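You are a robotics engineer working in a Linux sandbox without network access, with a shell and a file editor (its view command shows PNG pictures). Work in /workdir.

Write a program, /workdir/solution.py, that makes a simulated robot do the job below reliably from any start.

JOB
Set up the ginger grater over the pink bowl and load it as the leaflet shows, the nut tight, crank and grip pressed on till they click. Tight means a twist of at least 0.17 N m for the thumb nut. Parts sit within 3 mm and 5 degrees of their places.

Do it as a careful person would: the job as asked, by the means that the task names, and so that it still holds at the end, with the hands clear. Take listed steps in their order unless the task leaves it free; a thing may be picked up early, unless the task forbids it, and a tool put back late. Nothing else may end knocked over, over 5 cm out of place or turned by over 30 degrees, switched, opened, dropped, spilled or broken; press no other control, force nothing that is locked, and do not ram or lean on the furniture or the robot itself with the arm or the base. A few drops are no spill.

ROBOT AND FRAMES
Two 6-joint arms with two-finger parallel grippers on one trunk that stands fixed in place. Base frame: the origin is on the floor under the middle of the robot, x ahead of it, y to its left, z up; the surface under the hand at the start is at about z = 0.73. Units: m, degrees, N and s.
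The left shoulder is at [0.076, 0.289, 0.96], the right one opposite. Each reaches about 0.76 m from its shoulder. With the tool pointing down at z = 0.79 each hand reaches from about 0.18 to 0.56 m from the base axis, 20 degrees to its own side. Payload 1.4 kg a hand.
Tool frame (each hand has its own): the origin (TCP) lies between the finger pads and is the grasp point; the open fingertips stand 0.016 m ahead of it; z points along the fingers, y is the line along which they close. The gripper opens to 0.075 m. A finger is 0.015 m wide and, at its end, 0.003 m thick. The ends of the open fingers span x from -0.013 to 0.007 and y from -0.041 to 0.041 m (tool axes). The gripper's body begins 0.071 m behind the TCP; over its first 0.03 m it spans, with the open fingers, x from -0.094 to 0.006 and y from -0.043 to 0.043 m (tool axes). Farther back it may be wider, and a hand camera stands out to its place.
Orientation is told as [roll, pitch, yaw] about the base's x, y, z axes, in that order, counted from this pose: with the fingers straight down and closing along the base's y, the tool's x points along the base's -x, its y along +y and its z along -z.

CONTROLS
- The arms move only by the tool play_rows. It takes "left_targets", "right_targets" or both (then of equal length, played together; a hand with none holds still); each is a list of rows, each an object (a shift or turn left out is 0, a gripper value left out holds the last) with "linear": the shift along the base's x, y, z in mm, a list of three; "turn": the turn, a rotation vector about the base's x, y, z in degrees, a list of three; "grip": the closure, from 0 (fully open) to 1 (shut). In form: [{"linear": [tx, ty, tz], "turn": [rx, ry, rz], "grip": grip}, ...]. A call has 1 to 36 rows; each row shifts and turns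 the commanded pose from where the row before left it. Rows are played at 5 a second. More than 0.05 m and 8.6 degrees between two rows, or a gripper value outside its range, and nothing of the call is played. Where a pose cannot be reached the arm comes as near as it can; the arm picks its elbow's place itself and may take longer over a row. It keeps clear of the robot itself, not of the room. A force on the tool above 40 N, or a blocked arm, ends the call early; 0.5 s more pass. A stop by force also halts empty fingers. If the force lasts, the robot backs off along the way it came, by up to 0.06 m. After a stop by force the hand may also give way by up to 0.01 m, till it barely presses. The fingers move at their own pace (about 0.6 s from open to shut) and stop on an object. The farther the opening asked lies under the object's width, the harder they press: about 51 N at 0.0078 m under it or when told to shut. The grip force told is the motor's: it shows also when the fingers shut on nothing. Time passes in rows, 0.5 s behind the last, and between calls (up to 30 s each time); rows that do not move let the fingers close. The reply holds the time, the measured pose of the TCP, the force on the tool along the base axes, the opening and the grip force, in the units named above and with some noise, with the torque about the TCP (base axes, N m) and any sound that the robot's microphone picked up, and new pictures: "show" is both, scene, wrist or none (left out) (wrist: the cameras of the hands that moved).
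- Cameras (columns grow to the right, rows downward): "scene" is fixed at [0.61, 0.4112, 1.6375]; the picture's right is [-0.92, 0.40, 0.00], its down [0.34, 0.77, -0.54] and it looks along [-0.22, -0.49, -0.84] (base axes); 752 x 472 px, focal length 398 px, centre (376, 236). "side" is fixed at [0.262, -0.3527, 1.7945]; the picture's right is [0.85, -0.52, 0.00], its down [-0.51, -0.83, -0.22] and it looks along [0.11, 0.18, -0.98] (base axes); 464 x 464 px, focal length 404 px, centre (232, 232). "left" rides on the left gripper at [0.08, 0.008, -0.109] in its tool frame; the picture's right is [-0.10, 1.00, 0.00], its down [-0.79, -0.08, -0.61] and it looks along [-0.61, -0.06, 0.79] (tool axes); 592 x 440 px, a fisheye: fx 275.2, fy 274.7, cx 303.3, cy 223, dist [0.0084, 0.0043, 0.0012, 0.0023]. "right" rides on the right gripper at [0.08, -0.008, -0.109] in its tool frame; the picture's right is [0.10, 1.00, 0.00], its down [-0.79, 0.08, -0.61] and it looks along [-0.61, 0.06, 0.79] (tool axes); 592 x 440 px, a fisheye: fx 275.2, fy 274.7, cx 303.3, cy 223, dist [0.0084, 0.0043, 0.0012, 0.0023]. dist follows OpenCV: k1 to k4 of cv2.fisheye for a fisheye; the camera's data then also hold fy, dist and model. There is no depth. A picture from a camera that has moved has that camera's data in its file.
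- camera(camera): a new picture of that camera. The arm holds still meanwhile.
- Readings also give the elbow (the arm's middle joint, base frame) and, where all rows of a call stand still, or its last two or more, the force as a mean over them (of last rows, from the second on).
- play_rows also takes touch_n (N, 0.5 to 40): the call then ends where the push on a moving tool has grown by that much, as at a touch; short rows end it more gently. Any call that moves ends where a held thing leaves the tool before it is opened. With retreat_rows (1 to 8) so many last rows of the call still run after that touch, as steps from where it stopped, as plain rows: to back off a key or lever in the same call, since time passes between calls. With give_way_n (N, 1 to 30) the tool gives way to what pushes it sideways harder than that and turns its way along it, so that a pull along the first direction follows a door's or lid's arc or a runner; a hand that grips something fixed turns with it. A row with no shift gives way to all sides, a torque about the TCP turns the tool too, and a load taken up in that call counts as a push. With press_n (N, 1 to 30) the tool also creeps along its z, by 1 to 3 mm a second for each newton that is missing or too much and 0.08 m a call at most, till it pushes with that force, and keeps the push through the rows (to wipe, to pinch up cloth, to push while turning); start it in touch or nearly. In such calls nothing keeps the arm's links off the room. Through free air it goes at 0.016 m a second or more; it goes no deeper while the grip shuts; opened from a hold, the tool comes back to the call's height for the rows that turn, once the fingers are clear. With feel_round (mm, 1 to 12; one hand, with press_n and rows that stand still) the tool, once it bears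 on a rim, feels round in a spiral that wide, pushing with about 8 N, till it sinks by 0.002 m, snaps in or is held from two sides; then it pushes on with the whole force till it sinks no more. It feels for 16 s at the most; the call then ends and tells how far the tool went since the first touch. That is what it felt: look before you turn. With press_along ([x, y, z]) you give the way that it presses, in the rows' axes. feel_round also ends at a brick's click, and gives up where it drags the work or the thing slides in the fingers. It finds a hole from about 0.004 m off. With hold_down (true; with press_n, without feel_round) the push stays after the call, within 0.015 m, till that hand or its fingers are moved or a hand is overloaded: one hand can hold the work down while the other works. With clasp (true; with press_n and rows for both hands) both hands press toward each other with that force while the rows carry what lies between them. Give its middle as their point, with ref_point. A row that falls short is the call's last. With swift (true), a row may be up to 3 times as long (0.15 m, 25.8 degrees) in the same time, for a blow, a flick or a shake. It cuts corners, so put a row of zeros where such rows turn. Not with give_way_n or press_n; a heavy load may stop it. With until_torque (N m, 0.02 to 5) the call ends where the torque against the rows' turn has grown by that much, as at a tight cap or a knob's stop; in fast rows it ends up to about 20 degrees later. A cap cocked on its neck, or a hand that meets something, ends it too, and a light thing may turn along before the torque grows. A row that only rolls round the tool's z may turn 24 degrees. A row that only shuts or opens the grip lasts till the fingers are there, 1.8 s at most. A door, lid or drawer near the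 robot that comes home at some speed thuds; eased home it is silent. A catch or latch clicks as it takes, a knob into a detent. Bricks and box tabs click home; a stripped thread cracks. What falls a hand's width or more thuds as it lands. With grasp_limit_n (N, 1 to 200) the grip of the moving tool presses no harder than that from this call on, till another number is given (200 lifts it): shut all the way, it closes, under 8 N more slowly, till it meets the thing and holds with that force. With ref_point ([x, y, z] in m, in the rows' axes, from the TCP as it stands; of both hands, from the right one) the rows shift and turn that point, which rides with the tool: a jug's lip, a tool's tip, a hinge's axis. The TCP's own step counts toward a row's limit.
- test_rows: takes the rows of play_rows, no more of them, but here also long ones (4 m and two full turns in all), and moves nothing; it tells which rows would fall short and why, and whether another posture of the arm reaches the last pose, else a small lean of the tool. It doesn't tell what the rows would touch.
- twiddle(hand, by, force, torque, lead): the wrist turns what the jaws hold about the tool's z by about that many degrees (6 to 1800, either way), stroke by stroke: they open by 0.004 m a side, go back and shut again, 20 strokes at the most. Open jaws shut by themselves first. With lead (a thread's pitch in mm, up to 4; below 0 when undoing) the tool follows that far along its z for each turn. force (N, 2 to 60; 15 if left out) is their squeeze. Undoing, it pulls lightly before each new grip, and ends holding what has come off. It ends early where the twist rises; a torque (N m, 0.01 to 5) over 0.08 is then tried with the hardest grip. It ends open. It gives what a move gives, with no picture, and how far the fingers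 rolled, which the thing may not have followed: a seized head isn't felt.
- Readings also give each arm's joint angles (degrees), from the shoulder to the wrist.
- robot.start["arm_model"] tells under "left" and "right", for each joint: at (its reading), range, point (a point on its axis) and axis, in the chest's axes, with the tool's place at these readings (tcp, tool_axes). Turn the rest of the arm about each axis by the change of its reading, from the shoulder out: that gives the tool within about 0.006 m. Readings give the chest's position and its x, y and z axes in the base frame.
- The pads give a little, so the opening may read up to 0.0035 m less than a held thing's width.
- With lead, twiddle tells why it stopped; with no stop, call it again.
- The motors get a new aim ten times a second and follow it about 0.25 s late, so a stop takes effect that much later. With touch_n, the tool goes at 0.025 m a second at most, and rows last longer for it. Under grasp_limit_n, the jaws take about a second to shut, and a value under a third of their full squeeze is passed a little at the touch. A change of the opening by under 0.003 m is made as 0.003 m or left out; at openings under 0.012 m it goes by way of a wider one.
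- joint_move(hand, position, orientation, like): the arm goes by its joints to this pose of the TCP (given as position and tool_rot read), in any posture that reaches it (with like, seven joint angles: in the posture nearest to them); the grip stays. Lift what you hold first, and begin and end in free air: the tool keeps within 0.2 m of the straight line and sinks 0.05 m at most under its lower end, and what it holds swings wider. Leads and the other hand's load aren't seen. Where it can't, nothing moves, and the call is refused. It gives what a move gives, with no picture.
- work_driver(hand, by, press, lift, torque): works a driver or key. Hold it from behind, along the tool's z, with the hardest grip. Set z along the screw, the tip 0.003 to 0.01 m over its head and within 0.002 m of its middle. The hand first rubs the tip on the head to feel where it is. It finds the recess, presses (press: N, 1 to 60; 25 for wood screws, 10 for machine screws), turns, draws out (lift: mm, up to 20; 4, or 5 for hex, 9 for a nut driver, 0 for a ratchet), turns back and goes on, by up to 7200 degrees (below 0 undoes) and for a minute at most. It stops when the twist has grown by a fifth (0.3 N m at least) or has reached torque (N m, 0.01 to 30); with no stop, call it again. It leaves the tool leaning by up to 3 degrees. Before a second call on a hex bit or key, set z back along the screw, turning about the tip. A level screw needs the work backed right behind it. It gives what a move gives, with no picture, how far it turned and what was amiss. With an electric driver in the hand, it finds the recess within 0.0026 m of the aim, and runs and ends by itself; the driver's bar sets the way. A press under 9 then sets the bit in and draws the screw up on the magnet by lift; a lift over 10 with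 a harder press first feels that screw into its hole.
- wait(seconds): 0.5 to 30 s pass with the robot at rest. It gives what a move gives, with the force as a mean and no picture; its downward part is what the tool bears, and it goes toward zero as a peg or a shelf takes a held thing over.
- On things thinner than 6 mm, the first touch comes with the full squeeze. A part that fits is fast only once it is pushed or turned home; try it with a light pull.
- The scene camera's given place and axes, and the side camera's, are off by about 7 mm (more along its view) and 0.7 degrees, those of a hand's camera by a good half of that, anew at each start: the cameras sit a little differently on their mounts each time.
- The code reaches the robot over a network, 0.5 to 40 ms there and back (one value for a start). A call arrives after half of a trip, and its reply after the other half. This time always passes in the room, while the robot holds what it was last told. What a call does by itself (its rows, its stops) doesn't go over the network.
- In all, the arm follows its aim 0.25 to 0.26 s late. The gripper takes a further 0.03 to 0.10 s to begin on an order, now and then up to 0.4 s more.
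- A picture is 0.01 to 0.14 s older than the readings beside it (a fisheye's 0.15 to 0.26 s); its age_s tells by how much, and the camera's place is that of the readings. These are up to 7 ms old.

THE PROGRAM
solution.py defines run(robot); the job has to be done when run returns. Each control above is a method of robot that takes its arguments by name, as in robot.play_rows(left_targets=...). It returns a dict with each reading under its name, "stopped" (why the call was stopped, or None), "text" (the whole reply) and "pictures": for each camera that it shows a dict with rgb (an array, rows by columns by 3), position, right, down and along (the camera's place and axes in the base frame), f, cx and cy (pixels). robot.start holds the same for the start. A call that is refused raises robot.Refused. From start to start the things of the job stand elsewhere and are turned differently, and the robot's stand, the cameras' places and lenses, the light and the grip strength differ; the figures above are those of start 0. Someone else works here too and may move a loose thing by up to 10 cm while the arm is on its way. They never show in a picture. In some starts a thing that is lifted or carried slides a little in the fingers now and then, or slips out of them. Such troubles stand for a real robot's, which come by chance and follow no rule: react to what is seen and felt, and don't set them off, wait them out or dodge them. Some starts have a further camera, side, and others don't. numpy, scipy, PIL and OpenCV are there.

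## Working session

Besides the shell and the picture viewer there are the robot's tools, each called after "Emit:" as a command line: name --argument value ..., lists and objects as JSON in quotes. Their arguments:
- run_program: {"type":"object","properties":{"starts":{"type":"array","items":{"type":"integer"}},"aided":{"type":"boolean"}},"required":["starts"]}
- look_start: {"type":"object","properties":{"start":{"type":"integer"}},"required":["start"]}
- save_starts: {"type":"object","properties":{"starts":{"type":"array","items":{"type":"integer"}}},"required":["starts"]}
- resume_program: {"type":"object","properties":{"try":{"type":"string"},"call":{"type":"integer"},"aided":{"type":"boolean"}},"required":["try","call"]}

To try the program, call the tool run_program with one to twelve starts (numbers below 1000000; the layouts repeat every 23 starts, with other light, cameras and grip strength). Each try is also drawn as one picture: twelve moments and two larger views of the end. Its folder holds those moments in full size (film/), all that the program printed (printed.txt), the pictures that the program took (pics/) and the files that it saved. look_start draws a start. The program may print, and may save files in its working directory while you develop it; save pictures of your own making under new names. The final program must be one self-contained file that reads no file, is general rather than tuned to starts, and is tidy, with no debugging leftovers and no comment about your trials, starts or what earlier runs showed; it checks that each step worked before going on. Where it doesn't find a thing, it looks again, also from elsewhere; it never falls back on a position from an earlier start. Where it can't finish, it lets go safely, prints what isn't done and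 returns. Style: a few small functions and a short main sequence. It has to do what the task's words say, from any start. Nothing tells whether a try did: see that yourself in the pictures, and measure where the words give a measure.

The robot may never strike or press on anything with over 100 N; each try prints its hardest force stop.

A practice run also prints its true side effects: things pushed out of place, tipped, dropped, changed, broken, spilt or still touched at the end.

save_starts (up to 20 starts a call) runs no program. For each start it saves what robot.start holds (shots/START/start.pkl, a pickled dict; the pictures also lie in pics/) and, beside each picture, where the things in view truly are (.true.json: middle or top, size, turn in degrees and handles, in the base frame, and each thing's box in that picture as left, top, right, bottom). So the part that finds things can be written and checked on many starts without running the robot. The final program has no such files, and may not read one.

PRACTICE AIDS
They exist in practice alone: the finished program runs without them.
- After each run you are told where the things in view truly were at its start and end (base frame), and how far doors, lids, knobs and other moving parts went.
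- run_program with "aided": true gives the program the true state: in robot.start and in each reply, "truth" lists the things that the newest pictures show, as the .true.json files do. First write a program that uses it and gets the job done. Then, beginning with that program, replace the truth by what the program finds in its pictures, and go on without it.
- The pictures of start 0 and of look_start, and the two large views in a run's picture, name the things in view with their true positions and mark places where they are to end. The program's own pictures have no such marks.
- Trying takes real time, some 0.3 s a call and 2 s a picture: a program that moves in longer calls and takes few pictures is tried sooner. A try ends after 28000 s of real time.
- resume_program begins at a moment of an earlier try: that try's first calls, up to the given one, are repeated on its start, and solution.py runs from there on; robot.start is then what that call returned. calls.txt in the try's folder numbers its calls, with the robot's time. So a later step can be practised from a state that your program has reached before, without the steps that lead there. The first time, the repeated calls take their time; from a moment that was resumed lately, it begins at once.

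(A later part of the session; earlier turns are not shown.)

View /workdir/v/a.png

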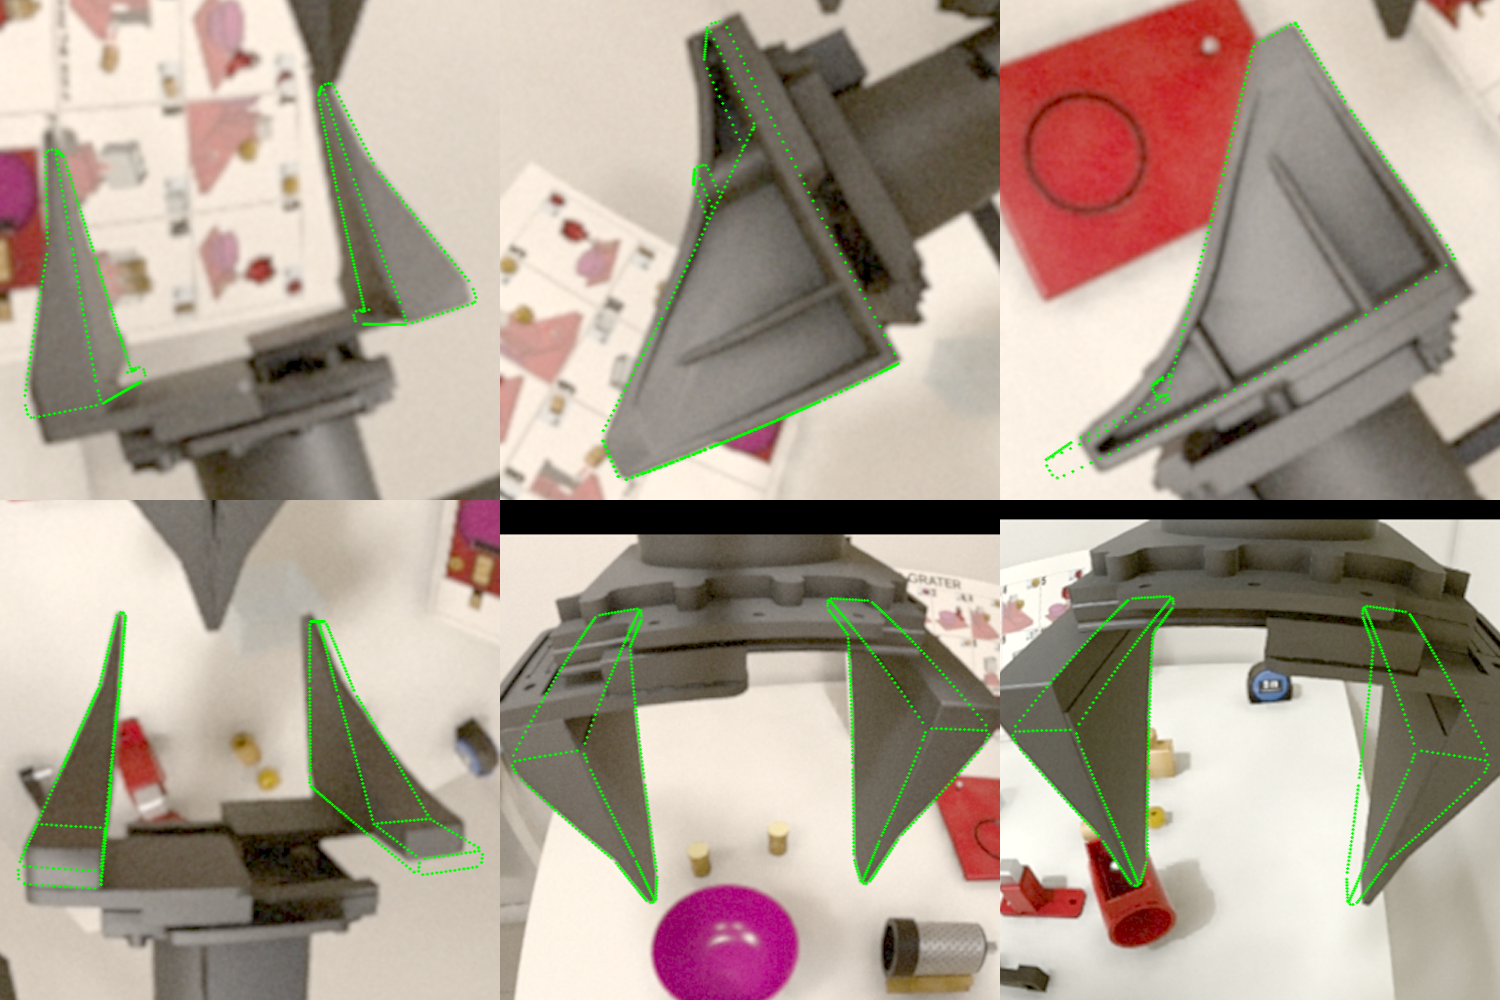

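```bash
cd /workdir/dev && cat > d_fing.py <<'EOF'
from dims import *
def finger(x0=-4,t0=2.6,z1=-8.1,x1=-26,t1=7,z2=-47,x2=-60,t2=22,z3=-55,e1=7,e2=7,i0=0,i1=0,i2=0,xt=-90):
    a,b,c=((x0,7),(i0,t0),16),((x1,e1),(i1,t1),z1),((x2,e2),(i2,t2),z2)
    return Shape([wedge(b,a),wedge(c,b),box((xt,e2),(i2,t2),(z3,z2))])
M=np.diag([1.,-1,1,1])
def two(w): return [shift(y=w/2),M@shift(y=w/2)]
if __name__=='__main__':
  D=defaults(finger)
  own=[]
  for i in range(0,24):
        s=pickle.load(open(f'../shots/{i}/start.pkl','rb'))
        own+=[dict(s['pictures'][h],cam=h,read=s) for h in HANDS]
  own+=pics('008*')[0:44:4]
  for it in range(2):
    S=finger(**D); V=[];Q=[];PL=[];PR=[]
    for p in pics('011*')[:7]:
        v=View(p); g=inv(v.pose)@toolpose(p['read'],'right'); pl=two(75)
        f=max((fit(v,[(S,q) for q in pl],shift(z=dz)@g@from_step(np.r_[0,0,0,np.random.default_rng(k).normal(0,4,3)]),[30]*3+[8]*3,search=40,reaches=(10,6,3,2)) for k,dz in enumerate([-20,-10,0,10,20]*2)),key=lambda f:f.score); V+=[v]*2; Q+=[f.pose]*2; PL+=[pl]*2; PR+=[None]*2
    for p in own:
        v=View(p); g=inv(v.pose)@toolpose(p['read'],p['cam']); pl=two(p['read'][p['cam']+'_width']*1000)
        f=max((fit(v,[(S,q) for q in pl],shift(z=dz)@g,[5]*3+[.5]*3,search=24,reaches=(8,4,2)) for dz in (-6,0,6)),key=lambda f:f.score); V.append(v); Q.append(f.pose); PL.append(pl); PR.append((g,np.array([3,3,4]+[.3]*3)*(1 if 'tag' not in p else 3)))
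    D,Q=bundle(finger,D,V,Q,places=PL,prior=PR)
    E=np.array([to_step(q@inv(pr[0])) for q,pr in zip(Q,PR) if pr]); print(E[:48].mean(0),E[:48].std(0))
  print(np.c_[E[48:],[p['read'][p['cam']+'_width']*1000 for p in own[48:]]])
  S=finger(**D)
  sheet([overlay(V[i],[([(S,q) for q in PL[i]],Q[i])],n=500,gamma=.5) for i in (0,2,10,26,27,63)],3)
EOF
time python d_fing.py
```

```text
x0=-4.85, t0=2.35, z1=-11.12, x1=-26.81, t1=6.57, z2=-51.66, x2=-60.85, t2=22.74, z3=-58.87, e1=7.78, e2=8.50, i0=-0.37, i1=0.12, i2=2.16, xt=-85.62
sd [0.15 0.07 0.21 0.19 0.08 0.17 0.19 0.08 0.15 0.09 0.1  0.06 0.05 0.05 0.24]
scores [0.74 0.74 0.68 0.68 0.93 0.93 0.53 0.53 0.66 0.66 0.47 0.47 0.47 0.47 0.49 0.54 0.46 0.49 0.47 0.48 0.52 0.48 0.49 0.56 0.47 0.44 0.42 0.52 0.58 0.52 0.47 0.47 0.47
 0.53 0.51 0.51 0.52 0.49 0.57 0.57 0.42 0.54 0.47 0.51 0.55 0.53 0.52 0.51 0.56 0.41 0.47 0.54 0.49 0.56 0.54 0.49 0.5  0.51 0.48 0.59 0.56 0.57 0.47 0.51 0.47 0.47
 0.46 0.44 0.27 0.49 0.38 0.42 0.51]
[ 0.17  1.69 -2.46 -0.01  0.04  0.03] [2.61 2.17 4.2  0.22 0.16 0.25]
x0=-5.06, t0=2.38, z1=-10.93, x1=-26.93, t1=6.71, z2=-54.14, x2=-62.92, t2=23.23, z3=-60.93, e1=7.50, e2=8.77, i0=-0.37, i1=0.18, i2=2.13, xt=-87.59
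sd [0.13 0.07 0.2  0.18 0.07 0.16 0.18 0.06 0.15 0.09 0.09 0.05 0.04 0.04 0.22]
scores [0.78 0.78 0.74 0.74 0.93 0.93 0.46 0.46 0.65 0.65 0.45 0.45 0.35 0.35 0.61 0.62 0.6  0.63 0.6  0.61 0.59 0.59 0.58 0.57 0.52 0.63 0.58 0.58 0.65 0.65 0.58 0.62 0.63
 0.65 0.6  0.62 0.57 0.56 0.66 0.63 0.55 0.67 0.56 0.59 0.6  0.62 0.66 0.57 0.59 0.66 0.6  0.63 0.56 0.64 0.57 0.56 0.58 0.58 0.58 0.64 0.61 0.66 0.56 0.54 0.47 0.55
 0.51 0.42 0.41 0.54 0.53 0.44 0.56]
[ 0.15  1.18 -1.88 -0.12  0.02  0.  ] [2.67 2.13 4.71 0.17 0.17 0.24]
[[ 0.78 -0.17  5.5  -0.24 -0.35 -0.13 75.  ]
 [ 1.41 -1.22  4.66 -0.72 -0.75  0.15 37.9 ]
 [ 1.1  -0.9   3.47 -0.09  0.04  0.38  0.  ]
 [ 0.12 -2.88  3.72 -0.28 -0.14 -0.14 75.  ]
 [-1.32 -3.42  3.6  -0.65 -0.37  0.07 37.8 ]
 [-2.23 -1.47  0.23 -0.03  0.31  0.25  0.  ]
 [ 1.43  0.86 -7.73 -1.   -0.09 -0.52  0.  ]
 [ 2.45  2.11 -8.54 -0.29 -0.21 -0.28 74.5 ]
 [ 0.2   0.5  -9.31 -0.78  0.45 -0.61 38.  ]
 [ 1.96  0.88 -9.03 -0.78 -0.37 -0.43  0.  ]
 [ 1.78  1.43 -8.05 -0.41 -0.17 -0.28 74.8 ]]
real	0m44.341s
user	1m21.591s
sys	0m1.495s
```

View /workdir/v/a.png

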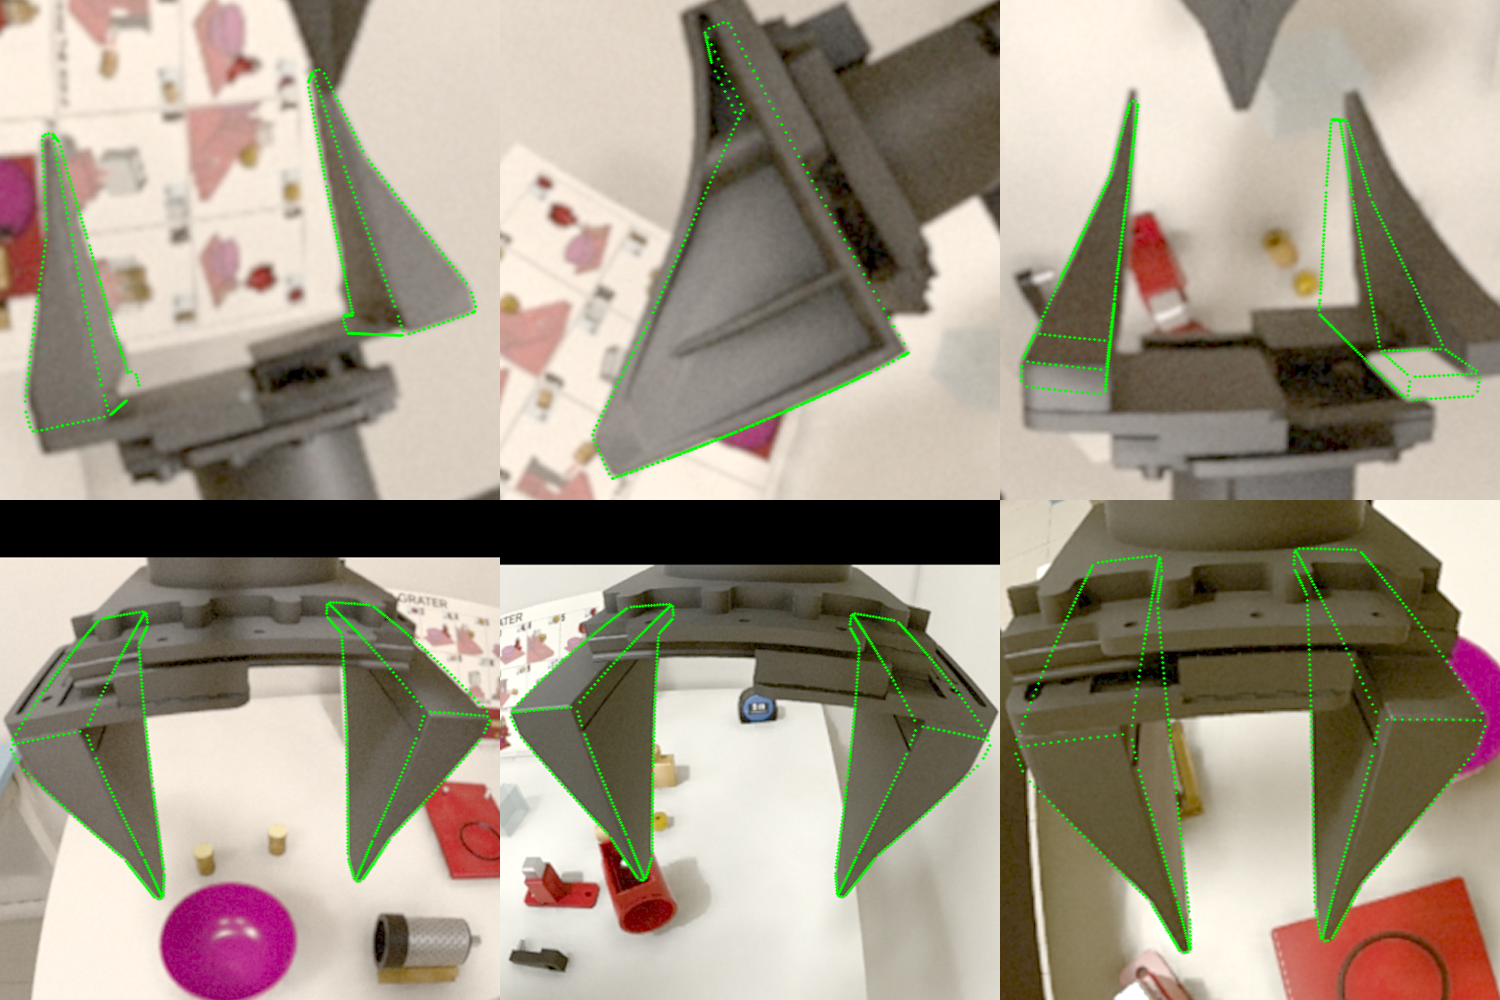

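```bash
cd /workdir/dev && cat > d_fing2.py <<'EOF'
from dims import *
def finger(zt=15,xe=7,x0=-5,t0=2.4,z1=-11,t1=6.7,x2=-50,t2=17.5,e2=7,i0=-.2,i2=1):
    k=(zt-z1)/(zt+40); m=lambda a,b:a+(b-a)*k
    a,b,c=((x0,xe),(i0,t0),zt),((m(x0,x2),m(xe,e2)),(m(i0,i2),t1),z1),((x2,e2),(i2,t2),-40)
    S=Shape([wedge(b,a),wedge(c,b)]); S.lines=S.lines[S.lines[:,2]>-39.9]; return S
M=np.diag([1.,-1,1,1])
def two(w): return [shift(y=w/2),M@shift(y=w/2)]
if __name__=='__main__':
  D=defaults(finger)
  own=[]
  for i in range(0,40):
        s=pickle.load(open(f'../shots/{i}/start.pkl','rb'))
        own+=[dict(s['pictures'][h],cam=h,read=s) for h in HANDS]
  own+=pics('008*')[0:44:4]
  for it in range(2):
    S=finger(**D); V=[];Q=[];PL=[];PR=[]
    for p in pics('011*')[:3]:
        v=View(p); g=inv(v.pose)@toolpose(p['read'],'right'); pl=two(75)
        f=max((fit(v,[(S,q) for q in pl],shift(z=dz)@g@from_step(np.r_[0,0,0,np.random.default_rng(k).normal(0,4,3)]),[30]*3+[8]*3,search=40,reaches=(10,6,3,2)) for k,dz in enumerate([-20,-10,0,10,20]*2)),key=lambda f:f.score); V+=[v]*4; Q+=[f.pose]*4; PL+=[pl]*4; PR+=[None]*4
    for p in own:
        v=View(p); g=inv(v.pose)@toolpose(p['read'],p['cam']); pl=two(p['read'][p['cam']+'_width']*1000)
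        f=max((fit(v,[(S,q) for q in pl],shift(z=dz)@g,[5]*3+[.5]*3,search=24,reaches=(8,4,2)) for dz in (-6,0,6)),key=lambda f:f.score); V.append(v); Q.append(f.pose); PL.append(pl); PR.append((g,np.array([2.5,2.5,4]+[.2]*3)*(1 if 'tag' not in p else np.array([5,5,5,1,1,1])))); del v.edge_ways
    D,Q=bundle(finger,D,V,Q,places=PL,prior=PR,reaches=(3,2,2,2))
    E=np.array([to_step(q@inv(pr[0])) for q,pr in zip(Q,PR) if pr]); print(E[:80].mean(0),E[:80].std(0))
  print(np.c_[E[80:],[p['read'][p['cam']+'_width']*1000 for p in own[80:]],[(q[:3,3]-pr[0][:3,3]) for q,pr in zip(Q[-11:],PR[-11:])]])
  print([ (h,to_step(inv(toolpose(own[i]['read'],h))@View(own[i]).pose)) for i,h in zip(range(6),HANDS*3)])
EOF
time python d_fing2.py
```

```text
zt=11.02, xe=8.23, x0=-4.40, t0=1.56, z1=-14.44, t1=6.14, x2=-48.60, t2=16.86, e2=8.24, i0=-1.30, i2=1.11
sd [0.43 0.36 0.38 0.07 0.41 0.07 0.6  0.2  0.35 0.07 0.06]
scores [0.86 0.86 0.86 0.86 0.91 0.91 0.91 0.91 1.   1.   1.   1.   0.85 0.88 0.86 0.91 0.92 0.92 0.89 0.82 0.84 0.86 0.84 0.92 0.83 0.89 0.91 0.91 0.81 0.9  0.93 0.92 0.85
 0.91 0.86 0.84 0.95 0.92 0.85 0.94 0.85 0.85 0.95 0.9  0.91 0.89 0.9  0.95 0.88 0.9  0.87 0.9  0.92 0.88 0.88 0.88 0.86 0.94 0.91 0.93 0.93 0.93 0.93 0.9  0.88 0.92
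 0.8  0.85 0.84 0.87 0.82 0.95 0.9  0.93 0.81 0.94 0.81 0.92 0.82 0.9  0.94 0.96 0.95 0.86 0.87 0.89 0.8  0.89 0.94 0.88 0.81 0.93 0.84 0.85 0.71 0.87 0.84 0.71 0.82
 0.82 0.88 0.85 0.84]
[-0.06 -0.01 -0.28  0.   -0.01  0.  ] [2.51 2.26 4.73 0.08 0.08 0.16]
zt=10.77, xe=8.38, x0=-4.24, t0=1.54, z1=-14.67, t1=6.12, x2=-48.27, t2=16.76, e2=8.37, i0=-1.33, i2=1.09
sd [0.43 0.36 0.38 0.07 0.41 0.07 0.6  0.2  0.35 0.07 0.06]
scores [0.86 0.86 0.86 0.86 0.91 0.91 0.91 0.91 0.99 0.99 0.99 0.99 0.85 0.88 0.86 0.91 0.91 0.92 0.89 0.82 0.84 0.86 0.84 0.92 0.83 0.89 0.91 0.91 0.81 0.91 0.93 0.92 0.85
 0.91 0.87 0.83 0.95 0.92 0.84 0.94 0.85 0.85 0.95 0.9  0.91 0.88 0.9  0.95 0.88 0.9  0.87 0.9  0.92 0.88 0.88 0.88 0.86 0.94 0.91 0.93 0.94 0.93 0.94 0.91 0.88 0.92
 0.8  0.85 0.84 0.87 0.82 0.96 0.9  0.93 0.8  0.94 0.82 0.92 0.82 0.89 0.94 0.97 0.96 0.86 0.87 0.89 0.79 0.89 0.94 0.88 0.81 0.94 0.84 0.85 0.7  0.87 0.83 0.7  0.82
 0.82 0.88 0.85 0.84]
[-0.06 -0.03 -0.09  0.   -0.01  0.  ] [2.52 2.26 4.73 0.08 0.08 0.16]
[[  0.25  -1.21   7.13  -0.03  -0.09  -0.05  75.     0.04  -1.16   7.11]
 [  0.01  -0.83   3.16  -0.08  -0.11  -0.05  37.9   -0.27  -0.65   3.16]
 [  1.06  -2.2    1.87   0.    -0.01  -0.04   0.     1.04  -2.21   1.87]
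 [ -0.04  -3.8    5.14  -0.05  -0.03  -0.08  75.    -0.11  -3.69   5.13]
 [ -1.97  -3.1    2.04  -0.06  -0.06  -0.08  37.8   -2.13  -2.96   2.05]
 [ -1.77  -2.99   0.8    0.01   0.    -0.02   0.    -1.77  -3.01   0.8 ]
 [  1.54   0.86  -5.59   0.02  -0.13  -0.14   0.     1.21   0.8   -5.58]
 [  2.03   1.19  -6.96  -0.05  -0.09  -0.27  74.5    1.8    1.31  -6.94]
 [  1.45   1.07 -11.36  -0.11  -0.07  -0.1   38.     1.28   1.33 -11.36]
 [  1.58   0.7   -8.44  -0.    -0.13  -0.12   0.     1.27   0.71  -8.47]
 [  1.51   0.72  -6.51  -0.06  -0.12  -0.29  74.8    1.23   0.86  -6.51]]
[('left', array([  78.84,    8.05, -108.56,  -28.37,  -31.41,   91.74])), ('right', array([  79.83,   -7.35, -108.88,  -30.52,  -27.74,   81.07])), ('left', array([  80.13,    9.16, -108.63,  -28.52,  -31.39,   91.87])), ('right', array([  80.28,   -7.4 , -108.71,  -30.6 ,  -27.7 ,   81.21])), ('left', array([  79.46,    6.49, -108.39,  -28.39,  -31.35,   91.69])), ('right', array([  77.87,   -8.2 , -106.53,  -30.5 ,  -27.67,   81.08]))]
real	0m20.248s
user	0m21.187s
sys	0m0.593s
```

```bash
cd /workdir/dev && python - <<'EOF'
s=open('dims.py').read()
s=s.replace("places=None,prior=None):","places=None,prior=None,share=None):")
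s=s.replace("            x=np.linalg.solve(H,g)","""            for i,j in enumerate(share or []):
                if j is None or j==i: continue
                a,b=slice(n+6*i,n+6*i+6),slice(n+6*j,n+6*j+6); d=to_step(inv(poses[j])@poses[i]); I=np.eye(6)*1e5
                H[a,a]+=I; H[b,b]+=I; H[a,b]-=I; H[b,a]-=I; g[a]-=I@d; g[b]+=I@d
            x=np.linalg.solve(H,g)""")
open('dims.py','w').write(s)
EOF
cat > d_fing3.py <<'EOF'
from d_fing2 import *
own=[]
for i in range(0,40):
    s=pickle.load(open(f'../shots/{i}/start.pkl','rb'))
    own+=[dict(s['pictures'][h],cam=h,read=s) for h in HANDS]
NOM={}
for h in HANDS:
    A=np.array([to_step(inv(toolpose(p['read'],h))@View(p).pose) for p in own if p['cam']==h]); print(h,A.mean(0),A.std(0)); NOM[h]=from_step(A.mean(0))
    A=np.array([to_step(inv(toolpose(p['read'],h))@View(p).pose) for p in pics('008*') if p['cam']==h]); print(' 008',A.mean(0),A.std(0))
D=defaults(finger); S=finger(**D); V=[];Q=[];PL=[];PR=[];SH=[]
for p in pics('011*')[:3]:
    v=View(p); g=inv(v.pose)@toolpose(p['read'],'right'); pl=two(75)
    f=max((fit(v,[(S,q) for q in pl],shift(z=dz)@g@from_step(np.r_[0,0,0,np.random.default_rng(k).normal(0,4,3)]),[30]*3+[8]*3,search=40,reaches=(10,6,3,2)) for k,dz in enumerate([-20,-10,0,10,20]*2)),key=lambda f:f.score); V+=[v]*2; Q+=[f.pose]*2; PL+=[pl]*2; PR+=[None]*2; SH+=[None]*2
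for r in (0,3,8,9,12,15):
  for h in HANDS:
    first=len(V)
    for p in pics(f'010_start{r}'):
        if p['cam']!=h: continue
        v=View(p); g=inv(NOM[h]); pl=two(p['read'][h+'_width']*1000)
        if len(V)==first: f=max((fit(v,[(S,q) for q in pl],shift(z=dz)@g,[5]*3+[.5]*3,search=24,reaches=(8,4,2)) for dz in (-6,0,6)),key=lambda f:f.score)
        PR.append((g,np.array([25,25,40]+[.3]*3)) if len(V)==first else None); V.append(v); Q.append(f.pose); PL.append(pl); SH.append(first)
D,Q=bundle(finger,D,V,Q,[k for k in D if k not in('zt','xe')],places=PL,prior=PR,share=SH)
S=finger(**D); E=[]
for p in own:
    v=View(p); g=inv(NOM[p['cam']]); pl=two(p['read'][p['cam']+'_width']*1000)
    f=max((fit(v,[(S,q) for q in pl],shift(z=dz)@g,[9]*3+[2]*3,search=24,reaches=(8,4,2,2)) for dz in (-6,0,6)),key=lambda f:f.score)
    E.append(np.r_[to_step(inv(g)@f.pose),to_step(inv(toolpose(p['read'],p['cam']))@v.pose@g)])
E=np.array(E)
for k in (0,1): print(E[k::2].mean(0),E[k::2].std(0),sep='\n')
print(np.corrcoef(E.T)[:6,6:])
EOF
time python d_fing3.py
```

```text
left [  80.2     7.94 -108.48  -28.45  -31.37   91.77] [1.05 1.07 0.34 0.07 0.05 0.06]
 008 [  80.23    8.01 -108.87  -28.46  -31.38   91.8 ] [1.28 1.12 0.38 0.05 0.06 0.04]
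right [  80.03   -7.81 -108.63  -30.56  -27.72   81.11] [0.48 0.33 0.42 0.06 0.05 0.06]
 008 [  80.28   -7.79 -108.65  -30.58  -27.75   81.11] [0.35 0.37 0.21 0.06 0.04 0.04]
x0=-6.31, t0=1.73, z1=-12.00, t1=6.31, x2=-51.39, t2=17.72, e2=7.83, i0=-0.73, i2=1.22
sd [0.16 0.05 0.19 0.05 0.29 0.08 0.13 0.04 0.03]
scores [0.84 0.84 0.87 0.87 0.99 0.99 0.84 0.81 0.82 0.64 0.84 0.88 0.87 0.86 0.6  0.82 0.89 0.85 0.79 0.6  0.79 0.86 0.9  0.85 0.65 0.76 0.83 0.84 0.8  0.82 0.75 0.86 0.86
 0.78 0.57 0.64 0.91 0.94 0.82 0.51 0.88 0.91 0.89 0.84 0.49 0.78 0.93 0.82 0.81 0.81 0.85 0.92 0.92 0.84 0.62 0.85 0.93 0.93 0.8  0.76 0.79 0.86 0.89 0.86 0.66 0.78]
[ 0.98  0.37 -2.43  0.17  0.1   0.14  0.    0.    0.   -0.   -0.    0.  ]
[2.75 2.59 3.09 0.19 0.3  0.26 1.06 1.08 0.35 0.05 0.06 0.05]
[ 0.5  -0.45 -2.67 -0.07  0.05  0.01  0.   -0.    0.   -0.   -0.    0.  ]
[3.87 2.41 4.52 0.27 0.24 0.25 0.48 0.34 0.43 0.04 0.06 0.05]
[[ 0.03  0.05 -0.11  0.08  0.08  0.04]
 [-0.11 -0.11 -0.04 -0.02 -0.06 -0.01]
 [-0.19 -0.    0.41 -0.14  0.04 -0.01]
 [-0.01  0.06 -0.01  0.03 -0.06  0.06]
 [ 0.11 -0.12 -0.03 -0.03  0.13  0.14]
 [-0.07  0.08  0.1  -0.02 -0.04  0.01]]
real	0m12.804s
user	0m12.718s
sys	0m0.744s
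```

```bash
cd /workdir/dev && cat > e_arm.py <<'EOF'
from d_fing2 import *
from d_base import base
import lib0
FD=dict(zt=12.5,xe=7.7,x0=-5.6,t0=1.75,z1=-14.5,t1=6.3,x2=-48.6,t2=16.7,e2=8.5,i0=-.7,i2=1.1)
NOM={'left':from_step([80.2,7.94,-108.6,-28.45,-31.37,91.77]),'right':from_step([80.1,-7.85,-108.6,-30.56,-27.72,81.11])}
F=finger(**FD); B=base(h=15.65,f=5.79,rx=-39,rr=34.8,rt=2.3,rz=.75,sy=-52.2,sr=2.8,ph=28.2,z0=4,w=69.9)
def mount(P,h):
    p=[p for p in P if p['cam']==h and p['read'][h+'_width']>.07][0]
    v=View(p); g=inv(NOM[h]); pl=two(p['read'][h+'_width']*1000)
    return inv(max((fit(v,[(F,q) for q in pl],shift(z=dz)@g,[5]*3+[.4]*3,search=24,reaches=(8,4,2,2)) for dz in (-6,0,6)),key=lambda f:f.score).pose)
if __name__=='__main__':
    P=pics('008*'); out=[]
    for h in HANDS:
        Mo=mount(P,h)
        for p in P:
            if p['cam']!=h: continue
            v=View(p); T=toolpose(p['read'],h); W=tpose(tru(p,'base')); v.blockers=[(F,inv(Mo)@q) for q in two(p['read'][h+'_width']*1000)]
            f=fit(v,[(B,EYE)],inv(T@Mo)@W,[30]*3+[8]*3,search=30,reaches=(10,6,3,2,2))
            Tt=W@inv(f.pose)@inv(Mo)
            q=lib0.ik(h,T[:3,3]/1000,T[:3,:3]); qt=lib0.ik(h,Tt[:3,3]/1000,Tt[:3,:3])
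            print(h[0],f'{f.score:.2f}',(Tt-T)[:3,3].round(1),to_step(Tt@inv(T))[3:].round(1),q.round(0),(qt-q).round(1))
            out.append((h,T,f.pose,f.information,Mo,W,p['read']))
    pickle.dump(out,open('/tmp/arm.pkl','wb'))
EOF
python e_arm.py
```

```text
l 0.99 [-1.4  5.6 -4.5] [ 1.2  1.5 -2.4] [ -24.  -10.  142.   30.  -10. -112.] [ 1.4  1.9 -1.3  2.  -0.5  3.9]
l 0.99 [-2.9  4.7 -4.8] [ 2.2  1.8 -2.3] [ -32.   22.   81.   64.    5. -107.] [ 0.2  1.7 -2.1  2.9  0.4  2.7]
l 0.99 [-2.5  4.7 -2.4] [ 1.1  1.9 -2.6] [ -24.    9.  121.   41.   -6. -102.] [ 0.8  1.6 -1.8  2.7 -0.2  3.4]
l 0.99 [-1.3  7.7 -4.7] [ 2.   2.2 -2.5] [ -34.   14.  113.   36.   10. -102.] [ 1.2  1.4 -1.6  2.5 -0.6  3.7]
l 0.99 [-1.3  1.9  1.5] [-0.3  1.  -2.3] [-12.   9. 106.  71. -22. -98.] [ 0.4  1.5 -1.8  2.3 -0.1  3. ]
l 1.00 [-1.7  1.5  2.3] [-0.6  0.5 -2.3] [ -8.  32.  87.  69. -25. -83.] [ 0.2  1.1 -1.9  2.4 -0.3  2.9]
l 0.99 [-1.6  4.8 -1.1] [ 0.4  1.4 -2.3] [-15.  32.  96.  46. -21. -67.] [ 0.6  1.7 -2.5  3.4 -0.3  3.1]
l 0.99 [-0.9  5.5  1.6] [-0.3  0.9 -2.1] [-16.  50.  55.  81. -21. -61.] [ 0.6  1.8 -3.3  3.3 -0.2  3. ]
l 0.99 [-0.4  3.2  1.1] [ 0.3  1.6 -2.5] [-15.  28.  86.  65. -23. -21.] [ 0.2  2.3 -3.4  3.9 -0.1  3. ]
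l 0.99 [1.4 7.5 1.5] [ 2.   2.6 -2.2] [-39.  30.  81.  70.  20. -17.] [ 0.7  1.6 -2.2  2.8  0.   3.1]
l 0.98 [-0.4  0.6  1.2] [-0.3  1.1 -2.4] [ -0.  17. 107.  56. -29.  -1.] [-0.1  1.8 -2.4  3.  -0.3  2.6]
l 1.00 [2.  5.6 1.7] [ 0.2  1.3 -2.2] [-21.  50.  58.  80. -24.   2.] [ 0.5  2.8 -4.9  4.6  0.2  2.9]
l 0.99 [-0.9  5.6 -1.5] [ 1.7  2.  -2.5] [-25.   3. 110.  49.  -4.  22.] [ 0.6  1.6 -1.7  2.8 -0.2  3.2]
l 0.99 [4.  8.8 0.3] [ 2.2  2.  -2.5] [-46.   7. 104.  66.  -1.  46.] [ 1.4  1.7 -1.8  3.1 -0.   3.9]
l 0.98 [ 0.   2.6 -0.1] [ 0.8  1.2 -2.4] [-17.  16. 102.  58. -26.  56.] [ 0.1  1.8 -2.3  3.1  0.3  2.8]
l 1.00 [ 1.3  4.9 -5.1] [ 2.3  1.4 -2.2] [-27.  -3. 131.  19. -11.  67.] [ 0.8  1.9 -1.7  2.8 -0.3  3.4]
l 0.99 [ 5.6  8.  -2.6] [ 4.3  1.1 -2.1] [-65.   6. 120.  44.  28.  67.] [ 1.3  1.1 -0.4  1.7  0.3  4. ]
l 0.99 [2.7 4.3 0.6] [ 1.4  1.7 -2.5] [-34.  42.  62.  83.  -6.  78.] [ 0.4  2.5 -4.1  4.1  0.6  2.8]
l 1.00 [ 4.1  8.2 -5. ] [ 3.5  1.3 -2.2] [-50.  15. 122.  20.  12.  79.] [ 1.2  1.4 -1.2  2.6 -0.1  3.8]
l 0.99 [ 5.4  7.8 -1.8] [ 4.3  1.1 -2. ] [-65.  -4. 133.  45.  27.  81.] [ 1.6  1.2 -0.4  1.7  0.5  4.1]
l 0.99 [ 2.8  6.4 -4.5] [ 3.   1.4 -2.6] [-44. -15. 141.  27.   5.  85.] [ 1.7  1.6 -1.   2.1 -0.7  4.4]
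l 1.00 [ 0.3  2.8 -1.8] [ 1.5  1.  -2.4] [-22.  12. 116.  38. -25. 102.] [ 0.3  1.6 -2.1  3.3  0.4  3.1]
r 0.99 [-6.8  1.7  3.7] [ 0.5 -2.7 -3. ] [ 52.  39.  67.  62.   4. -97.] [ 1.8 -2.4  3.9 -3.6 -2.9  4.2]
r 0.98 [-4.6  2.5  2.2] [ 0.2 -2.7 -2.9] [ 56.  58.  44.  72.   0. -90.] [ 1.4 -2.1  4.  -3.6 -2.7  4. ]
r 0.85 [-6.1  8.9  6.7] [-0.7 -1.9 -3.2] [ 48.   1. 134.  19.   9. -84.] [ 4.1 -0.4 -0.8 -0.2 -5.   5.8]
r 1.00 [-6.4  3.1  3.3] [ 1.5 -3.1 -2.7] [ 64.  53.  47.  78. -16. -75.] [ 1.5 -1.7  3.  -2.8 -2.4  4.2]
r 0.98 [-7.4  4.1  4.7] [ 0.9 -1.6 -3.1] [ 57.  11. 118.  23.  -1. -46.] [ 2.4 -1.1  0.8 -1.1 -3.4  4.5]
r 0.98 [-4.4  3.5  3. ] [ 0.8 -2.2 -2.9] [ 63.  34.  68.  71.  -4. -27.] [ 1.2 -1.   1.1 -1.4 -2.1  3.9]
r 0.98 [-6.5  4.   4.7] [ 1.3 -1.6 -2.8] [ 62.  23.  90.  51. -10. -21.] [ 1.5 -1.   0.7 -0.8 -2.1  4. ]
r 0.88 [-5.5  8.1 -0.1] [-2.1 -1.8 -2.6] [ 37.  46.  64.  62.  29. -17.] [ 2.  -1.6  2.2 -2.8 -3.5  4.6]
r 0.97 [-5.   2.   5.4] [ 2.1 -1.4 -2.8] [ 60.  16. 107.  30. -18. -16.] [ 1.2 -1.4  1.2 -1.1 -2.   3.7]
r 0.87 [-5.6  8.2 -0.8] [-2.2 -2.1 -2.5] [ 37.  56.  45.  74.  26. -11.] [ 2.  -2.1  3.4 -3.4 -3.4  4.5]
r 0.86 [-5.1  9.9  4.9] [-1.9 -1.5 -2.9] [24. 24. 98. 42. 21. -4.] [ 2.7 -1.9  1.2 -1.4 -3.9  4.9]
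r 0.98 [-3.4  1.7  0.2] [-0.8 -1.6 -2.6] [39. 45. 52. 73. 26. 18.] [ 0.9 -3.2  5.  -4.  -2.3  3.4]
r 0.99 [-2.4  3.9  1.9] [ 0.1 -1.6 -3.2] [45. 39. 67. 55.  9. 57.] [ 1.1 -2.1  3.  -2.7 -2.4  3.8]
r 0.99 [-2.5  5.2  0.4] [-0.2 -2.5 -2.8] [42. 42. 67. 65.  3. 61.] [ 1.4 -2.   3.1 -2.8 -2.3  3.9]
r 0.99 [-2.3  4.6 -1.1] [-0.6 -2.5 -2.6] [40. 62. 38. 79.  8. 75.] [ 1.2 -3.8  6.9 -5.1 -2.2  3.8]
r 1.00 [-2.8  2.7  3.2] [-0.5 -1.  -2.7] [30. 23. 93. 42. 24. 82.] [ 1.2 -2.2  2.3 -2.  -2.3  3.5]
r 1.00 [-3.2  1.9  1.8] [-0.8 -1.5 -2.6] [28. 33. 83. 51. 25. 99.] [ 1.1 -2.8  3.7 -3.3 -2.3  3.6]
r 0.99 [-1.7  5.7  3.7] [ 1.4 -2.6 -2.7] [ 56.  43.  67.  63. -19. 103.] [ 1.3 -1.3  1.9 -1.8 -1.9  4. ]
r 1.00 [-1.9  2.7  0.7] [-0.9 -2.  -2.6] [ 34.  44.  76.  52.  17. 104.] [ 1.2 -2.4  3.6 -3.3 -2.5  3.7]
r 0.99 [-1.6  3.1  4.7] [ 1.1 -2.2 -3. ] [ 48.  32.  89.  42.  -7. 107.] [ 1.3 -1.8  2.4 -2.3 -2.2  3.9]
r 0.99 [-1.8  4.9  2.1] [-0.1 -2.5 -2.7] [ 44.  45.  60.  70.   1. 111.] [ 1.4 -2.   3.  -2.7 -2.3  3.9]
r 0.98 [-0.7  1.8  6.3] [ 1.  -1.5 -3.1] [ 46.  15. 124.  13.  -1. 113.] [ 1.4 -1.7  1.5 -1.4 -2.5  3.8]
r 0.93 [-1.5  2.7  1.3] [-0.6 -2.2 -2.7] [35. 51. 84. 44.  0. 35.] [ 0.9 -1.7  2.5 -2.2 -1.9  3.5]
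r 0.93 [-0.3  1.4  1. ] [-0.8 -2.5 -2.8] [37. 54. 77. 49. -1. 37.] [ 0.8 -1.7  2.5 -2.2 -2.2  3.5]
r 0.94 [0.  0.7 0.5] [-0.9 -2.7 -2.7] [38. 57. 73. 53. -3. 38.] [ 0.7 -1.7  2.7 -2.3 -2.3  3.5]
r 0.94 [ 0.4 -0.1  0.1] [-1.  -2.8 -2.7] [39. 59. 69. 57. -5. 39.] [ 0.6 -1.7  2.9 -2.4 -2.3  3.5]
r 0.61 [ 2.1 -0.3  3.2] [-1.3  0.3 -2.2] [41. 67. 54. 70. -9. 41.] [-0.2  2.  -4.3  3.8 -0.3  2.1]
r 0.95 [-6.1 11.1  4.5] [ 0.8 -1.2 -2.4] [41. 55. 79. 29. 15. 40.] [ 1.7 -1.8  2.7 -3.3 -1.5  3.9]
```

```bash
cd /workdir/dev && cat > e_arm2.py <<'EOF'
from dims import *
import lib0
from scipy.optimize import least_squares
out=pickle.load(open('/tmp/arm.pkl','rb'))
N=np.eye(4); N[:3,:3]=lib0.N
def chain(h,q):
    F=[shift(60,300 if h=='left' else -300,960)@turn('z',q[0])]
    F+=[F[-1]@shift(20)@turn('y',q[1])]; F+=[F[-1]@shift(z=264)@turn('y',q[2]-90)]; F+=[F[-1]@shift(245,0,60)@turn('y',q[3])]
    F+=[F[-1]@shift(74)@turn('z',q[4])]; F+=[F[-1]@turn('x',q[5])]
    return F+[F[-1]@N@shift(44,0,166.3)]
AX=[2,1,1,1,2,0]
def grav(h,q):
    F=chain(h,q); ms=[(1,1.2,(0,0,130)),(2,.85,(120,0,50)),(3,.45,(55,0,0)),(4,.35,(20,0,0)),(5,.55,(80,0,0))]
    return np.array([sum(np.cross(at(F[k],c)-F[j][:3,3],[0,0,-9.81*m])@F[j][:3,AX[j]] for k,m,c in ms if k>=j)/1000 for j in range(6)])
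for h in HANDS:
  D=[o for o in out if o[0]==h][:22]; Qs=[lib0.ik(h,o[1][:3,3]/1000,o[1][:3,:3]) for o in D]; G=[grav(h,q) for q in Qs]
  print(h,'joint read vs ik',np.std([np.array(o[6][h+'_joint angles'])[[0,1,3,4,5,6]]*[-1 if h=='left' else 1,1,1,1,1,1]-q for o,q in zip(D,Qs)],0))
  for name,sg in dict(off=[0,0,0,0,0],base=[0,0,0,1,0],comp=[1,0,0,0,0],back=[0,1,0,0,0],gear=[0,0,1,0,0],tool=[0,0,0,0,1],all=[1,1,1,1,1]).items():
    s=np.r_[[3]*6,[.5,.5,1.5,.01,.01,.4],[.7]*3+[.2]*3,np.array([.3,.3,.3,2,2,2])*sg[0],[.5*sg[1]]*6,[.02*sg[2]]*6,np.array([3,3,3,.5,.5,.5])*sg[3],np.array([3,3,3,1,1,1])*sg[4]]+1e-9
    def errs(x):
        x=x*s; E=[]
        for o,q,g in zip(D,Qs,G):
            T=from_step(x[36:42])@chain(h,q+x[:6]+x[18:24]*g+x[24:30]*np.tanh(g/.05)+x[30:36]*(q-np.mean(Qs,0)))[-1]@from_step(x[42:48])
            E.append((T,o[5]@from_step(x[6:12]),o[4]@from_step(x[12:18])))
        return E
    def res(x):
        r=[np.linalg.solve(np.linalg.cholesky(np.linalg.inv(o[3])*4+np.diag([.3**2]*3+[.1**2]*3)),to_step(inv(o[2])@inv(T@Mo)@W)) for o,(T,W,Mo) in zip(D,errs(x))]
        return np.r_[np.ravel(r),x]
    r=least_squares(res,np.zeros(48),loss='soft_l1',max_nfev=12)
    e=np.array([to_step(inv(T)@W@inv(o[2])@inv(Mo)) for o,(T,W,Mo) in zip(D,errs(r.x))])
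    print(name,f'{r.cost:.0f}','rms tool',e.std(0)); 
    if name in('off','all'): print((r.x*s).reshape(-1,6)[:3 if name=='off' else 8])
EOF
time python e_arm2.py
```

```text
left joint read vs ik [  0.0441   0.0546   0.0863   0.0681   0.0351 148.6125]
off 229 rms tool [2.2584 1.9884 1.1719 0.3981 0.5628 0.1597]
[[ 1.1564  0.6558 -0.6336  2.2011 -0.486   3.1231]
 [-0.5439 -0.9866 -0.4672  0.0004 -0.001   0.5173]
 [-0.6144 -0.3523  0.6999  0.2178 -0.2283 -0.0149]]
base 80 rms tool [0.9294 1.0526 0.4767 0.2516 0.263  0.1647]
comp 125 rms tool [1.5506 1.4221 0.8671 0.3486 0.4548 0.1441]
back 126 rms tool [1.7316 1.4597 0.8277 0.3245 0.4906 0.1487]
gear 96 rms tool [1.3729 1.2314 0.6081 0.3617 0.399  0.2006]
tool 200 rms tool [2.1859 2.084  0.9346 0.4729 0.5854 0.1879]
all 59 rms tool [1.3769 1.2558 0.4524 0.3613 0.4001 0.1487]
[[ 0.8483 -0.1411  0.0149  2.4073 -0.2714  2.6273]
 [ 0.0229 -0.0525 -0.1013 -0.0001 -0.0002  0.1988]
 [-0.0108  0.0243  0.001   0.002  -0.0148  0.0058]
 [-0.      0.021  -0.0212  0.2586 -0.1843  0.    ]
 [ 0.     -0.0039  0.0004  0.191   0.1447  0.    ]
 [-0.0104  0.0019  0.002   0.0024  0.0028  0.0013]
 [ 1.8847  0.8575  0.4052  0.1614  0.3028 -0.225 ]
 [-0.344  -0.2357 -0.2551  0.1408  0.1898  0.3097]]
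right joint read vs ik [ 0.0326  0.0508  0.0914  0.0825 29.2795  0.0386]
off 173 rms tool [2.0486 2.5571 1.4201 0.5674 0.3891 0.2011]
[[ 1.1132 -0.1564  0.2401 -1.4308 -1.9147  2.5795]
 [-2.1247  2.1921 -0.8948 -0.0033 -0.0007  1.0935]
 [ 0.1135  0.9283 -0.865   0.0579 -0.0285 -0.0335]]
base 136 rms tool [1.9155 2.4055 1.2007 0.4579 0.3103 0.1431]
comp 151 rms tool [2.5785 2.8193 1.1386 0.7067 0.6228 0.2196]
back 186 rms tool [2.0517 2.6039 1.6346 0.5836 0.3827 0.2108]
gear 136 rms tool [2.3435 2.4111 1.0527 0.5934 0.5355 0.1575]
tool 214 rms tool [2.4974 3.1818 1.8116 0.8122 0.5549 0.2755]
all 113 rms tool [1.7265 2.0649 1.0565 0.4576 0.3081 0.1817]
[[ 0.2787 -0.5812  0.0305 -1.5643 -1.6369  2.3926]
 [ 0.006   0.0244  0.0544 -0.0001  0.      0.1191]
 [ 0.0127  0.0229  0.012  -0.002  -0.0044  0.0071]
 [ 0.      0.0637  0.0333  0.5335  0.5058 -0.    ]
 [-0.     -0.0161  0.0008 -0.0575 -0.027   0.    ]
 [-0.0076  0.0047 -0.0005 -0.0027 -0.0053  0.0024]
 [-0.884   0.2004 -0.2177 -0.1222 -0.4913 -0.1153]
 [-0.4448  0.2755 -0.0824  0.0305  0.0536  0.2401]]
real	0m21.671s
user	0m35.316s
sys	0m0.054s
```

```bash
cd /workdir/dev && python - <<'EOF'
s=open('e_arm2.py').read()
s=s[:s.index("    r=least_squares")]+'''    x=np.zeros(48)
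    for it in range(6):
        r=res(x); J=np.array([(res(x+d)-r)*1e3 for d in np.eye(48)*1e-3]).T; w=1/np.sqrt(1+(r/2)**2); w[-48:]=1
        x-=np.linalg.solve(J.T*w@J,J.T*w@r)
    e=np.array([to_step(inv(o[2])@inv(T@Mo)@W) for o,(T,W,Mo) in zip(D,errs(x))])
    print(name,f'{(res(x)**2).sum():.0f}','rms obj',np.sqrt((e**2).mean(0)).round(2)); 
    if name in('base','all'): print((x*s).reshape(-1,6).round(2))
'''
s=s.replace("tool=[0,0,0,0,1],","tool=[0,0,0,0,1],basetool=[0,0,0,1,1],basecomp=[1,0,0,1,0],baseback=[0,1,0,1,0],")
open('e_arm2.py','w').write(s)
EOF
time python e_arm2.py
```

```text
left joint read vs ik [  0.0441   0.0546   0.0863   0.0681   0.0351 148.6125]
off 660 rms obj [0.86 1.16 0.57 0.33 0.5  0.13]
base 280 rms obj [0.65 0.83 0.49 0.31 0.16 0.12]
[[ 2.18  0.43  1.    1.52 -0.43  2.69]
 [ 0.03 -0.27 -0.09 -0.   -0.    0.72]
 [ 0.1   1.11 -0.9   0.12 -0.14 -0.11]
 [ 0.    0.    0.    0.   -0.    0.  ]
 [ 0.    0.    0.    0.    0.    0.  ]
 [-0.    0.    0.   -0.    0.   -0.  ]
 [ 9.53  1.1   0.35  0.27 -0.53 -1.28]
 [ 0.    0.   -0.   -0.    0.    0.  ]]
comp 461 rms obj [1.07 0.81 0.52 0.31 0.45 0.13]
back 412 rms obj [0.84 0.72 0.5  0.27 0.41 0.13]
gear 366 rms obj [0.84 0.79 0.42 0.43 0.39 0.24]
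tool 659 rms obj [0.85 1.18 0.59 0.33 0.52 0.14]
basetool 265 rms obj [0.65 0.78 0.48 0.33 0.16 0.12]
basecomp 208 rms obj [0.67 0.59 0.39 0.29 0.2  0.12]
baseback 155 rms obj [0.55 0.44 0.37 0.25 0.16 0.11]
all 119 rms obj [0.52 0.36 0.34 0.29 0.17 0.11]
[[ 1.83 -0.21  0.16  2.36 -0.45  2.36]
 [ 0.05 -0.22  0.53 -0.   -0.    0.7 ]
 [ 0.    0.04 -0.02 -0.   -0.01  0.  ]
 [ 0.    0.06 -0.01  0.31  0.35  0.  ]
 [ 0.   -0.01  0.    0.16  0.09  0.  ]
 [-0.01  0.    0.    0.    0.    0.  ]
 [ 7.8   2.02 -2.12  0.29 -0.37 -1.01]
 [-0.29  0.03 -0.74  0.13  0.18  0.26]]
right joint read vs ik [ 0.0326  0.0508  0.0914  0.0825 29.2795  0.0386]
off 976 rms obj [1.68 0.74 1.04 0.59 0.48 0.11]
base 767 rms obj [1.71 0.75 0.72 0.33 0.5  0.11]
[[-0.15  0.9   0.14 -2.06 -1.64  2.79]
 [ 0.05 -0.04 -0.57 -0.   -0.    0.03]
 [ 0.38  0.83 -0.19  0.13 -0.07 -0.12]
 [ 0.    0.    0.    0.    0.    0.  ]
 [ 0.    0.    0.    0.    0.    0.  ]
 [-0.    0.   -0.    0.   -0.    0.  ]
 [ 1.3   1.9   2.29  0.04 -0.86  0.25]
 [-0.    0.   -0.    0.    0.    0.  ]]
comp 665 rms obj [1.34 0.75 0.68 0.52 0.49 0.12]
back 980 rms obj [1.68 0.75 1.04 0.59 0.49 0.11]
gear 663 rms obj [1.37 0.8  0.68 0.5  0.47 0.12]
tool 961 rms obj [1.69 0.73 1.04 0.62 0.47 0.12]
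basetool 752 rms obj [1.7  0.74 0.71 0.35 0.5  0.12]
basecomp 573 rms obj [1.31 0.75 0.69 0.28 0.48 0.11]
baseback 767 rms obj [1.69 0.77 0.71 0.33 0.52 0.11]
all 476 rms obj [1.22 0.72 0.75 0.21 0.41 0.12]
[[-0.11 -1.46 -0.45 -1.12 -1.51  2.38]
 [ 0.01 -0.01  0.19 -0.    0.   -0.01]
 [ 0.01 -0.08  0.2   0.02 -0.01  0.01]
 [ 0.    0.12  0.12  1.07  2.11  0.  ]
 [ 0.   -0.04 -0.01 -0.12 -0.04  0.  ]
 [-0.01  0.01  0.    0.   -0.01  0.  ]
 [ 0.3   0.19 -0.74 -0.21 -0.72  0.04]
 [-1.05  0.38  3.8   0.07  0.16  0.23]]
real	0m16.984s
user	0m17.135s
sys	0m0.044s
```

```bash
cd /workdir/dev && python -c "
from dims import *
P=pics('011*'); ims=[]
for i in list(range(11,17))+[8,9,10]:
    p=P[i]; v=View(p); T=inv(v.pose)@toolpose(p['read'],'right')
    ims+=[crop(v,at(T,(0,0,42+(70 if i==8 else 0))),160,n=480,gamma=.55)]
sheet(ims,3)
"
```

```text
(no output)
```

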